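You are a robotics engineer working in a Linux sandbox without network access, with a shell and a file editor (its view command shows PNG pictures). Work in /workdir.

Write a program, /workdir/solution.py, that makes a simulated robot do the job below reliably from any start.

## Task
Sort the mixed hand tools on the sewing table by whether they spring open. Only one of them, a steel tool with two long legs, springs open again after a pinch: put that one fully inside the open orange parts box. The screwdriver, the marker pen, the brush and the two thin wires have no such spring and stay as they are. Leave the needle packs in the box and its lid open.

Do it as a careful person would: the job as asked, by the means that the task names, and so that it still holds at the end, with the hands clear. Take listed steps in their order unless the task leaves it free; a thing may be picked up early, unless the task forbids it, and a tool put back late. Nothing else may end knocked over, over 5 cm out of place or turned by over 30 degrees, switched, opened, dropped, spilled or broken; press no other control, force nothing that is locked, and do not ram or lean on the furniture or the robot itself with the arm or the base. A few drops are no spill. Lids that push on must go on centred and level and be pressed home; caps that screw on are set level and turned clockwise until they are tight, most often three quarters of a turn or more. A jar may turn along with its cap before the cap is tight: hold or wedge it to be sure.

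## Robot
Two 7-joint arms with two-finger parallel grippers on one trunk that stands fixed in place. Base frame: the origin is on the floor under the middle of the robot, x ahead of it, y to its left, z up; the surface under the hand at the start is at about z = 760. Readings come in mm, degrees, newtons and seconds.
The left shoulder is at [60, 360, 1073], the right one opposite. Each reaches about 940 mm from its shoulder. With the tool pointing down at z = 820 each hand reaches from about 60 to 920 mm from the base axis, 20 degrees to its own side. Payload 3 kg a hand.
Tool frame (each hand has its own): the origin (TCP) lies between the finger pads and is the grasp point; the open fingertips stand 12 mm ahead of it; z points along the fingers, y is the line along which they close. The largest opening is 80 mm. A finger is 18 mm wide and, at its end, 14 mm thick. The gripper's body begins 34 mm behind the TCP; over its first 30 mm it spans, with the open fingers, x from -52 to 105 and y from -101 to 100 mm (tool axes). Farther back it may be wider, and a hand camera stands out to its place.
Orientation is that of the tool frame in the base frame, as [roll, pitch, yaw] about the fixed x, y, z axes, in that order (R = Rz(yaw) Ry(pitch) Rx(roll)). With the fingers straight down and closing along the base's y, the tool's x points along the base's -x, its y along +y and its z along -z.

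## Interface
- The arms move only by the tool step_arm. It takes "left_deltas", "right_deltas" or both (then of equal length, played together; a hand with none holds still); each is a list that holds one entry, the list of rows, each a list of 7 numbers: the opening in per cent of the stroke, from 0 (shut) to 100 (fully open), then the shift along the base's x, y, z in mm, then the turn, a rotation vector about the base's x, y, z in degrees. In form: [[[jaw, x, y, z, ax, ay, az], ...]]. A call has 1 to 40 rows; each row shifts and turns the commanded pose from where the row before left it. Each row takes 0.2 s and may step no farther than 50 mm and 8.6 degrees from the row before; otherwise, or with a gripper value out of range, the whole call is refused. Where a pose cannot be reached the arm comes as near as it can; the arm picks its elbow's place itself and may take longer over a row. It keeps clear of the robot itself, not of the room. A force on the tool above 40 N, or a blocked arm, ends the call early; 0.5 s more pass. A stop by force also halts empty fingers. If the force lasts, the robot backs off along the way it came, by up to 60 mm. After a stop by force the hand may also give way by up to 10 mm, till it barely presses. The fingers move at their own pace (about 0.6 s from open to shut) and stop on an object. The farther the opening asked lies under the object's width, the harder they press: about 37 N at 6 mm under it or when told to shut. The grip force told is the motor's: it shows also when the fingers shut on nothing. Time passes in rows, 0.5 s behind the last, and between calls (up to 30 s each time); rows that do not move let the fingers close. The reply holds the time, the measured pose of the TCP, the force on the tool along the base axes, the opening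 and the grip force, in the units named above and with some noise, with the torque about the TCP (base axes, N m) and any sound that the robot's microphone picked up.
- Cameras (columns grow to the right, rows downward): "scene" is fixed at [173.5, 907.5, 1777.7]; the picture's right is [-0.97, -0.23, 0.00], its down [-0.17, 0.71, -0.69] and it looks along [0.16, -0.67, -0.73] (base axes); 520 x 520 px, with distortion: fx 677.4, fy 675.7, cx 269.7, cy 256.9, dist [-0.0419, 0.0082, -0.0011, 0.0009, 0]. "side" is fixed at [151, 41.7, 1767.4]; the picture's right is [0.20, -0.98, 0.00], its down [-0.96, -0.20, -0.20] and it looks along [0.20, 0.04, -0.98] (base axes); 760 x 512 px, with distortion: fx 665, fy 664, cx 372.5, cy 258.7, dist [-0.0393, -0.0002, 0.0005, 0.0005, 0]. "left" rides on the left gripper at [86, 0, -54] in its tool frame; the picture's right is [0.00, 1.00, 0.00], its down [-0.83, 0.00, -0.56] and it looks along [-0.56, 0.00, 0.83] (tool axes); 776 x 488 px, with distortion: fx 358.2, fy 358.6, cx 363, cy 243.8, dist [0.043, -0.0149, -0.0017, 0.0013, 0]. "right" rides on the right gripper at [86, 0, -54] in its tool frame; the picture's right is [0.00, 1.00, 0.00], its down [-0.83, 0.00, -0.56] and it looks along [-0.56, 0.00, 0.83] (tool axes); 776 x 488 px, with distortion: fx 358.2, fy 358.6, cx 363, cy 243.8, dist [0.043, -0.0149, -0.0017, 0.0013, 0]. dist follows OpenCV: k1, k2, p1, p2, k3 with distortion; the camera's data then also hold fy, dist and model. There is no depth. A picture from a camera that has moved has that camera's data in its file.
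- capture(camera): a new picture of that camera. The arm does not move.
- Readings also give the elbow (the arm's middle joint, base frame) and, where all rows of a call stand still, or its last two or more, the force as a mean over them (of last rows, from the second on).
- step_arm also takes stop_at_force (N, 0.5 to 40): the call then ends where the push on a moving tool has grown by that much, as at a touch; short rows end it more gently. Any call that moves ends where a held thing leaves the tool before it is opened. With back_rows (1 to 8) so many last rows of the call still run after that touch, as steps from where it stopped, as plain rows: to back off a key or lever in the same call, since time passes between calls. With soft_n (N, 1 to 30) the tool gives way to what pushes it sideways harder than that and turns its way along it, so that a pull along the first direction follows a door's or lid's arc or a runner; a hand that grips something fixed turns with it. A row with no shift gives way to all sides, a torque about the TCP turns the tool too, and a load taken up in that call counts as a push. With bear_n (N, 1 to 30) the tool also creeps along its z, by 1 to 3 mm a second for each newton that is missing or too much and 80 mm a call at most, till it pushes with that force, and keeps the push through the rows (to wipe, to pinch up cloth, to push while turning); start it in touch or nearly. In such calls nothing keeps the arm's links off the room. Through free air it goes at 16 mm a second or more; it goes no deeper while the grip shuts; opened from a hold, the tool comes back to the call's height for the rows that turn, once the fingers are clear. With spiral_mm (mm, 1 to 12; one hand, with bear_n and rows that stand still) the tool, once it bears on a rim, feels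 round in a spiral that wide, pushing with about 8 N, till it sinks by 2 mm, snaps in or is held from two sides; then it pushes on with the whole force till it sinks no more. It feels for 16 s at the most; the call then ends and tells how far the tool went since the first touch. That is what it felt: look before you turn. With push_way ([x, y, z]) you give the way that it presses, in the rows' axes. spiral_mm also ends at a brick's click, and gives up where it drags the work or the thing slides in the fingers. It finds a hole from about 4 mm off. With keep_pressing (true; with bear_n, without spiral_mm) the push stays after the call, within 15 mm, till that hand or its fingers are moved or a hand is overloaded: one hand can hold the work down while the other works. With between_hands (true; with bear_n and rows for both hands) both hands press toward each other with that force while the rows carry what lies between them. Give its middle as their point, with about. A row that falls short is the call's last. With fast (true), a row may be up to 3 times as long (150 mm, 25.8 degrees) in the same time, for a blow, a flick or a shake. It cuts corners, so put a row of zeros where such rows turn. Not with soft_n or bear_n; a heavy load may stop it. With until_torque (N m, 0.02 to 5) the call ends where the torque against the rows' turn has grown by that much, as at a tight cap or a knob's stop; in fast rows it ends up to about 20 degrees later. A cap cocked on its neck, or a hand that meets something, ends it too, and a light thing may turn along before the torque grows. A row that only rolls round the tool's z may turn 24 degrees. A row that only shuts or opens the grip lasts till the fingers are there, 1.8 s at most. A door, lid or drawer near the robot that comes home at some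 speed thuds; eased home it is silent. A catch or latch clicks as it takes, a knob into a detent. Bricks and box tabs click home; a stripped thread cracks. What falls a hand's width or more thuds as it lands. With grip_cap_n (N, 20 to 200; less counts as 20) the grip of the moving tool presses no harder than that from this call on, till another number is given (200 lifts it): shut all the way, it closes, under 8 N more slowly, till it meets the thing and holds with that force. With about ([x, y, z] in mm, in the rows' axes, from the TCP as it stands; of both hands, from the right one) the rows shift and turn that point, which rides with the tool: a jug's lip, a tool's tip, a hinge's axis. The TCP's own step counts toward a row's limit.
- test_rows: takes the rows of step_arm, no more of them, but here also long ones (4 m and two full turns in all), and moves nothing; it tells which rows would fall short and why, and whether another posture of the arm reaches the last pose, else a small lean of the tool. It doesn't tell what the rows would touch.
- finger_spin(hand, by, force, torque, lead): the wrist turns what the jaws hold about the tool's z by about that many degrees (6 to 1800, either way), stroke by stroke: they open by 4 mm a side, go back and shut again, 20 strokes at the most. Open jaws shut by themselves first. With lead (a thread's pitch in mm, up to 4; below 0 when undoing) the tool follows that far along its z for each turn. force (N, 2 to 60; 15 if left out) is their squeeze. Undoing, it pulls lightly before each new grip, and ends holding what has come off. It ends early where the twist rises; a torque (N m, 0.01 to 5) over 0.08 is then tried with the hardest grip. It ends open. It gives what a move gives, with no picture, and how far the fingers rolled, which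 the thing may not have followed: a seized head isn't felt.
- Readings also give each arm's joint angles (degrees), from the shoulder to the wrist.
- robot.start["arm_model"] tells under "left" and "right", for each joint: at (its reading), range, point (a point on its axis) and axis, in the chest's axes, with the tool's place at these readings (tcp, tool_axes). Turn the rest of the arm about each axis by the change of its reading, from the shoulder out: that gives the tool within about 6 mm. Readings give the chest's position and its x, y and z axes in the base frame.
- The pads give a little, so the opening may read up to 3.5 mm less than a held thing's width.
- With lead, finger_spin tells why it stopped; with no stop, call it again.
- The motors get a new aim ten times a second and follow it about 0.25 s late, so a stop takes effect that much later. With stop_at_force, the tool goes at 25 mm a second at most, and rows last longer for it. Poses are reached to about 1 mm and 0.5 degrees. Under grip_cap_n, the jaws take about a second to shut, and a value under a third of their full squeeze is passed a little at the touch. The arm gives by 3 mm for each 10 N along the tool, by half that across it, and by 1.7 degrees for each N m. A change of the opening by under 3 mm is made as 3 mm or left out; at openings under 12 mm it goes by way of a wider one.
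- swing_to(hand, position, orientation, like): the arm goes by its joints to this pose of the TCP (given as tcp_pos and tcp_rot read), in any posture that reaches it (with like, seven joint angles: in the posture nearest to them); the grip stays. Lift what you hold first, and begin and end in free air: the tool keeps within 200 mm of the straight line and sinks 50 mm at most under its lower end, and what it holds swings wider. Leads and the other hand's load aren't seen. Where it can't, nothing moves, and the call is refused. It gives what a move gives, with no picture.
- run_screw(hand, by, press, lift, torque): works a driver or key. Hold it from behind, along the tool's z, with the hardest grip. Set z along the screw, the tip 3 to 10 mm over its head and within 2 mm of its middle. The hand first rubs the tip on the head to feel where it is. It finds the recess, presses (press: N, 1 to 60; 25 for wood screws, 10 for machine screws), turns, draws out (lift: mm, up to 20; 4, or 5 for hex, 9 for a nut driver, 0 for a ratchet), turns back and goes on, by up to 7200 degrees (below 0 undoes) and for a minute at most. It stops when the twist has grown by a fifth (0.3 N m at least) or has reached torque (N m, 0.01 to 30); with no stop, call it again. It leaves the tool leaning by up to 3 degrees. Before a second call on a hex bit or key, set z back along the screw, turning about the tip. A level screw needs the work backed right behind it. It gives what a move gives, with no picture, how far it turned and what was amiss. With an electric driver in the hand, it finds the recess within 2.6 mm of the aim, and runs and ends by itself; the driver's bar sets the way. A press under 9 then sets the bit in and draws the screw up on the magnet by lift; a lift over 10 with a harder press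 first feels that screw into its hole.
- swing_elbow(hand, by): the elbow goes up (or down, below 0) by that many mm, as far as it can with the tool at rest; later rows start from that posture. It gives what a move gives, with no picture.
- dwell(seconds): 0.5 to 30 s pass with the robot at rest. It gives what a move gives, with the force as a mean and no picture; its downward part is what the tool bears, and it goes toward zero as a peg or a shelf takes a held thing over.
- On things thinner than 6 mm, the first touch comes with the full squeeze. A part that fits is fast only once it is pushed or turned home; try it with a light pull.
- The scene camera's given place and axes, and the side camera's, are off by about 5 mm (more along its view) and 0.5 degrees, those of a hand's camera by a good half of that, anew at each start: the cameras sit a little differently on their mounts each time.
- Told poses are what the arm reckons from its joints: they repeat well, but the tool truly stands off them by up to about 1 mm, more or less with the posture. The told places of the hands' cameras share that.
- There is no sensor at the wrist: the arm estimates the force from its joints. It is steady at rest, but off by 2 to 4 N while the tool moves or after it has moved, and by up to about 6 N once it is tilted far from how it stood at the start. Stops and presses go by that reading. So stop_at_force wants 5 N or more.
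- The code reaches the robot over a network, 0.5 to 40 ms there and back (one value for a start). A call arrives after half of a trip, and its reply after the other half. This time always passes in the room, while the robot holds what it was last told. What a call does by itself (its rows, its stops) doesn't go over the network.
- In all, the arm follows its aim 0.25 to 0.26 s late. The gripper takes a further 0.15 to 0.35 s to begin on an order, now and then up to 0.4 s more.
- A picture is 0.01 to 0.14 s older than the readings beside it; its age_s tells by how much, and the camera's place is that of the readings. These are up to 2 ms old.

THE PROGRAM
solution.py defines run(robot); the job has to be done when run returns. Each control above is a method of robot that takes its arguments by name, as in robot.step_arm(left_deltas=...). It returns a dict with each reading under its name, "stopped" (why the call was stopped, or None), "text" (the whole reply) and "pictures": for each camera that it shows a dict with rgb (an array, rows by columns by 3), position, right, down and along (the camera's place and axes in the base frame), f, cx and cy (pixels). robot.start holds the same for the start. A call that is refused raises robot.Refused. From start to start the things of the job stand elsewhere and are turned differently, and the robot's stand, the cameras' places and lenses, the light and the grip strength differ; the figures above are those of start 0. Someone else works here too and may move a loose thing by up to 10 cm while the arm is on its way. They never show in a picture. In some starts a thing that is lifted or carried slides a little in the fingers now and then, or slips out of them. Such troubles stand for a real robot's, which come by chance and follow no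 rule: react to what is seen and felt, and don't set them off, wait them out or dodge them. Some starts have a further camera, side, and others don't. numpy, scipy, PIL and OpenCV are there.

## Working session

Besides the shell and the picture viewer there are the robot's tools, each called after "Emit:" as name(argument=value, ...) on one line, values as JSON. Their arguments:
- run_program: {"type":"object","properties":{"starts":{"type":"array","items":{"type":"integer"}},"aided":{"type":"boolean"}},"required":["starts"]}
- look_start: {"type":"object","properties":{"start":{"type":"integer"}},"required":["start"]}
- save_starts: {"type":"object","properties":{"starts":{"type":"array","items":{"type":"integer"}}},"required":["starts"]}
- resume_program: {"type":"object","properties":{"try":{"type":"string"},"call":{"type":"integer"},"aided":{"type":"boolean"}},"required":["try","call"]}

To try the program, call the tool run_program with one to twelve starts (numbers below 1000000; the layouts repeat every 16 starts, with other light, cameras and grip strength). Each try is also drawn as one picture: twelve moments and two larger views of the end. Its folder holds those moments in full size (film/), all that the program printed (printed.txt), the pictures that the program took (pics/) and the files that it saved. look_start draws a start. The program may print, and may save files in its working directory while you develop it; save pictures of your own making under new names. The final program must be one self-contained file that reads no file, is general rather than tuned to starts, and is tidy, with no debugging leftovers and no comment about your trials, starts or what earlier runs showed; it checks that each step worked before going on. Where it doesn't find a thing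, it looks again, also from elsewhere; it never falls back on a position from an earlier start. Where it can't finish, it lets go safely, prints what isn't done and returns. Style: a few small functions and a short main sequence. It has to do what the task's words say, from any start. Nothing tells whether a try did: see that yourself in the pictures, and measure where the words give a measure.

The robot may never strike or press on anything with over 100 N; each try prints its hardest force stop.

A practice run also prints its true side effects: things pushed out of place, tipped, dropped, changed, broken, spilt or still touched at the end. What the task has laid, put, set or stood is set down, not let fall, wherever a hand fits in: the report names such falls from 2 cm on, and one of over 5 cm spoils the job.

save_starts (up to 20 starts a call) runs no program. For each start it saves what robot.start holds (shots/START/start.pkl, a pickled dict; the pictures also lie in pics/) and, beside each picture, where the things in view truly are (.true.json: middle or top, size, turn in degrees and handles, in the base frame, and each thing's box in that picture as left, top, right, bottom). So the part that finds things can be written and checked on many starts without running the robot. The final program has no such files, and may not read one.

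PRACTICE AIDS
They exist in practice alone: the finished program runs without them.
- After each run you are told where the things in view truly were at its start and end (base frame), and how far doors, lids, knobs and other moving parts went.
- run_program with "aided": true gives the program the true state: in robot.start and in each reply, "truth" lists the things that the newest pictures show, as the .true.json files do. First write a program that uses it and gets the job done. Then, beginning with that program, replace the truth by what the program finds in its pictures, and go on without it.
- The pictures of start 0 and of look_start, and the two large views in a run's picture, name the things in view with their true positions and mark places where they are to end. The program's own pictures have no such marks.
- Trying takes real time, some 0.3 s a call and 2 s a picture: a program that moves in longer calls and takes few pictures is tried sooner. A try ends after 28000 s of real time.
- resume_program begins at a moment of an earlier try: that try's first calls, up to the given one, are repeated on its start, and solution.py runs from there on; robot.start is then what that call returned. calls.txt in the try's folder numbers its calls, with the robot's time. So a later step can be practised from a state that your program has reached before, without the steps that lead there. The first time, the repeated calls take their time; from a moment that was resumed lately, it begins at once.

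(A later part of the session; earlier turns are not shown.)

View /workdir/v/a.png

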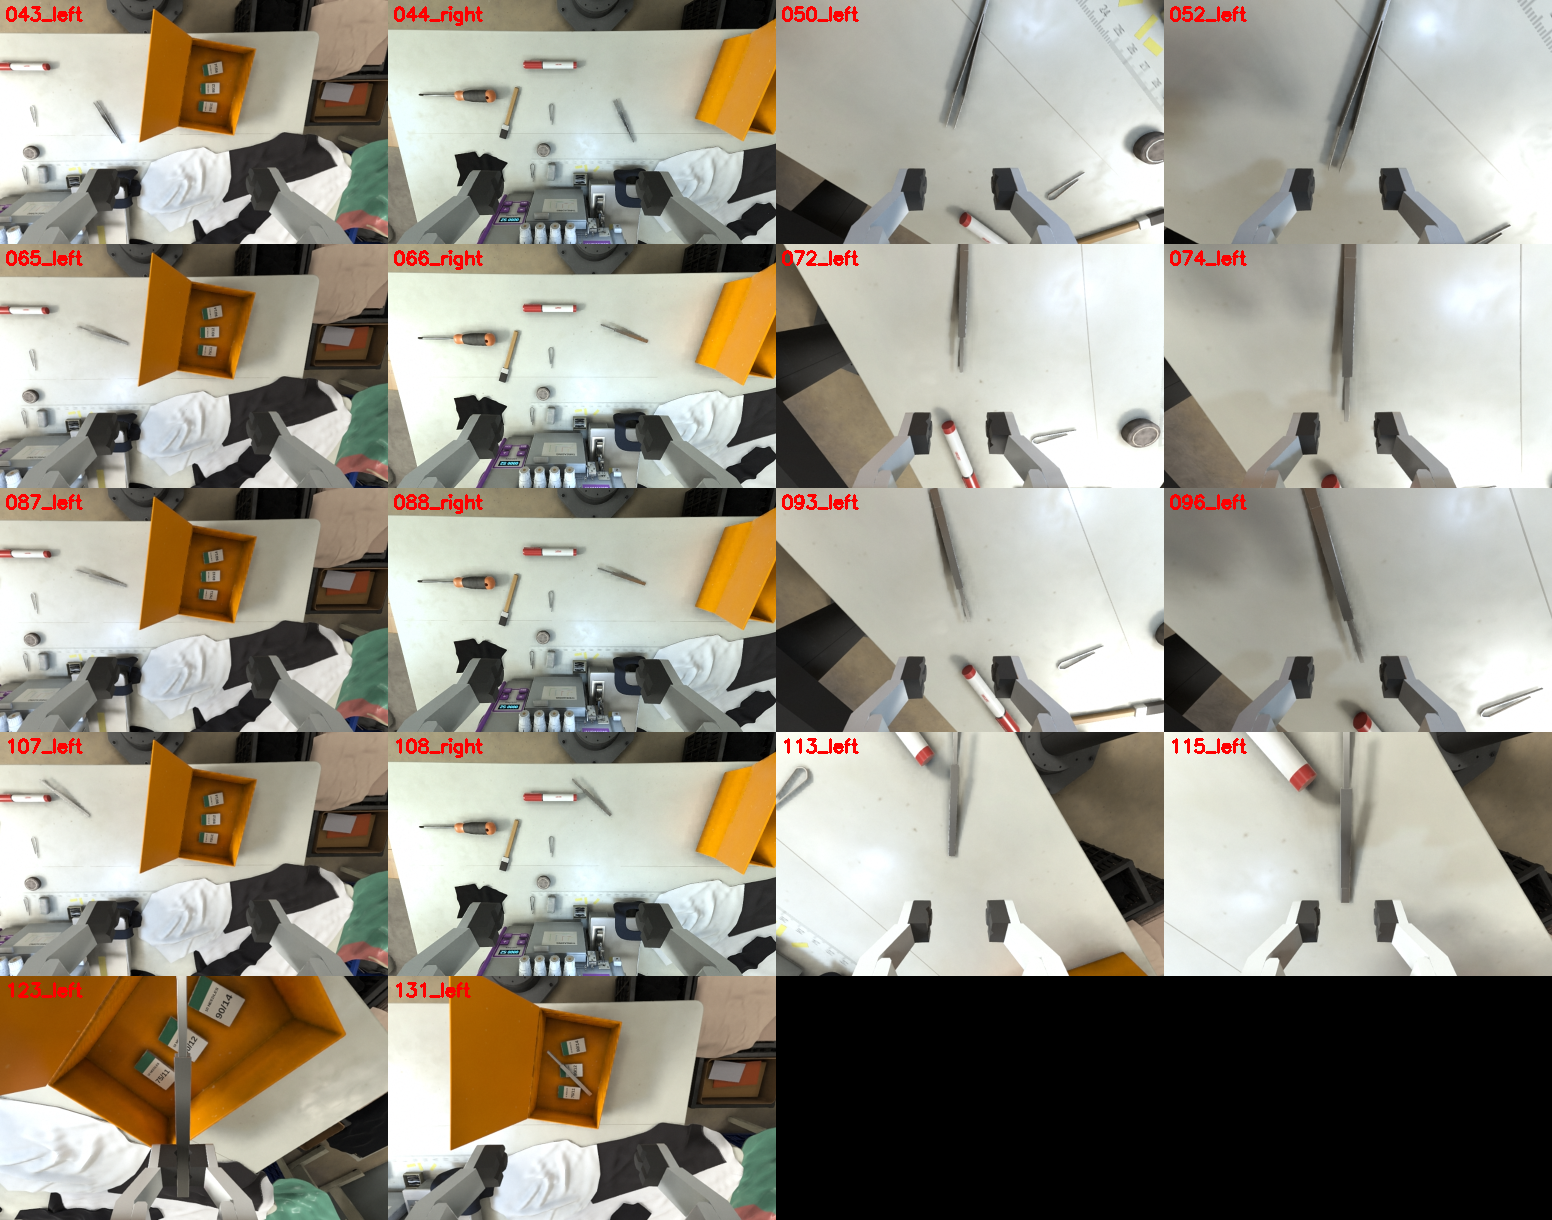

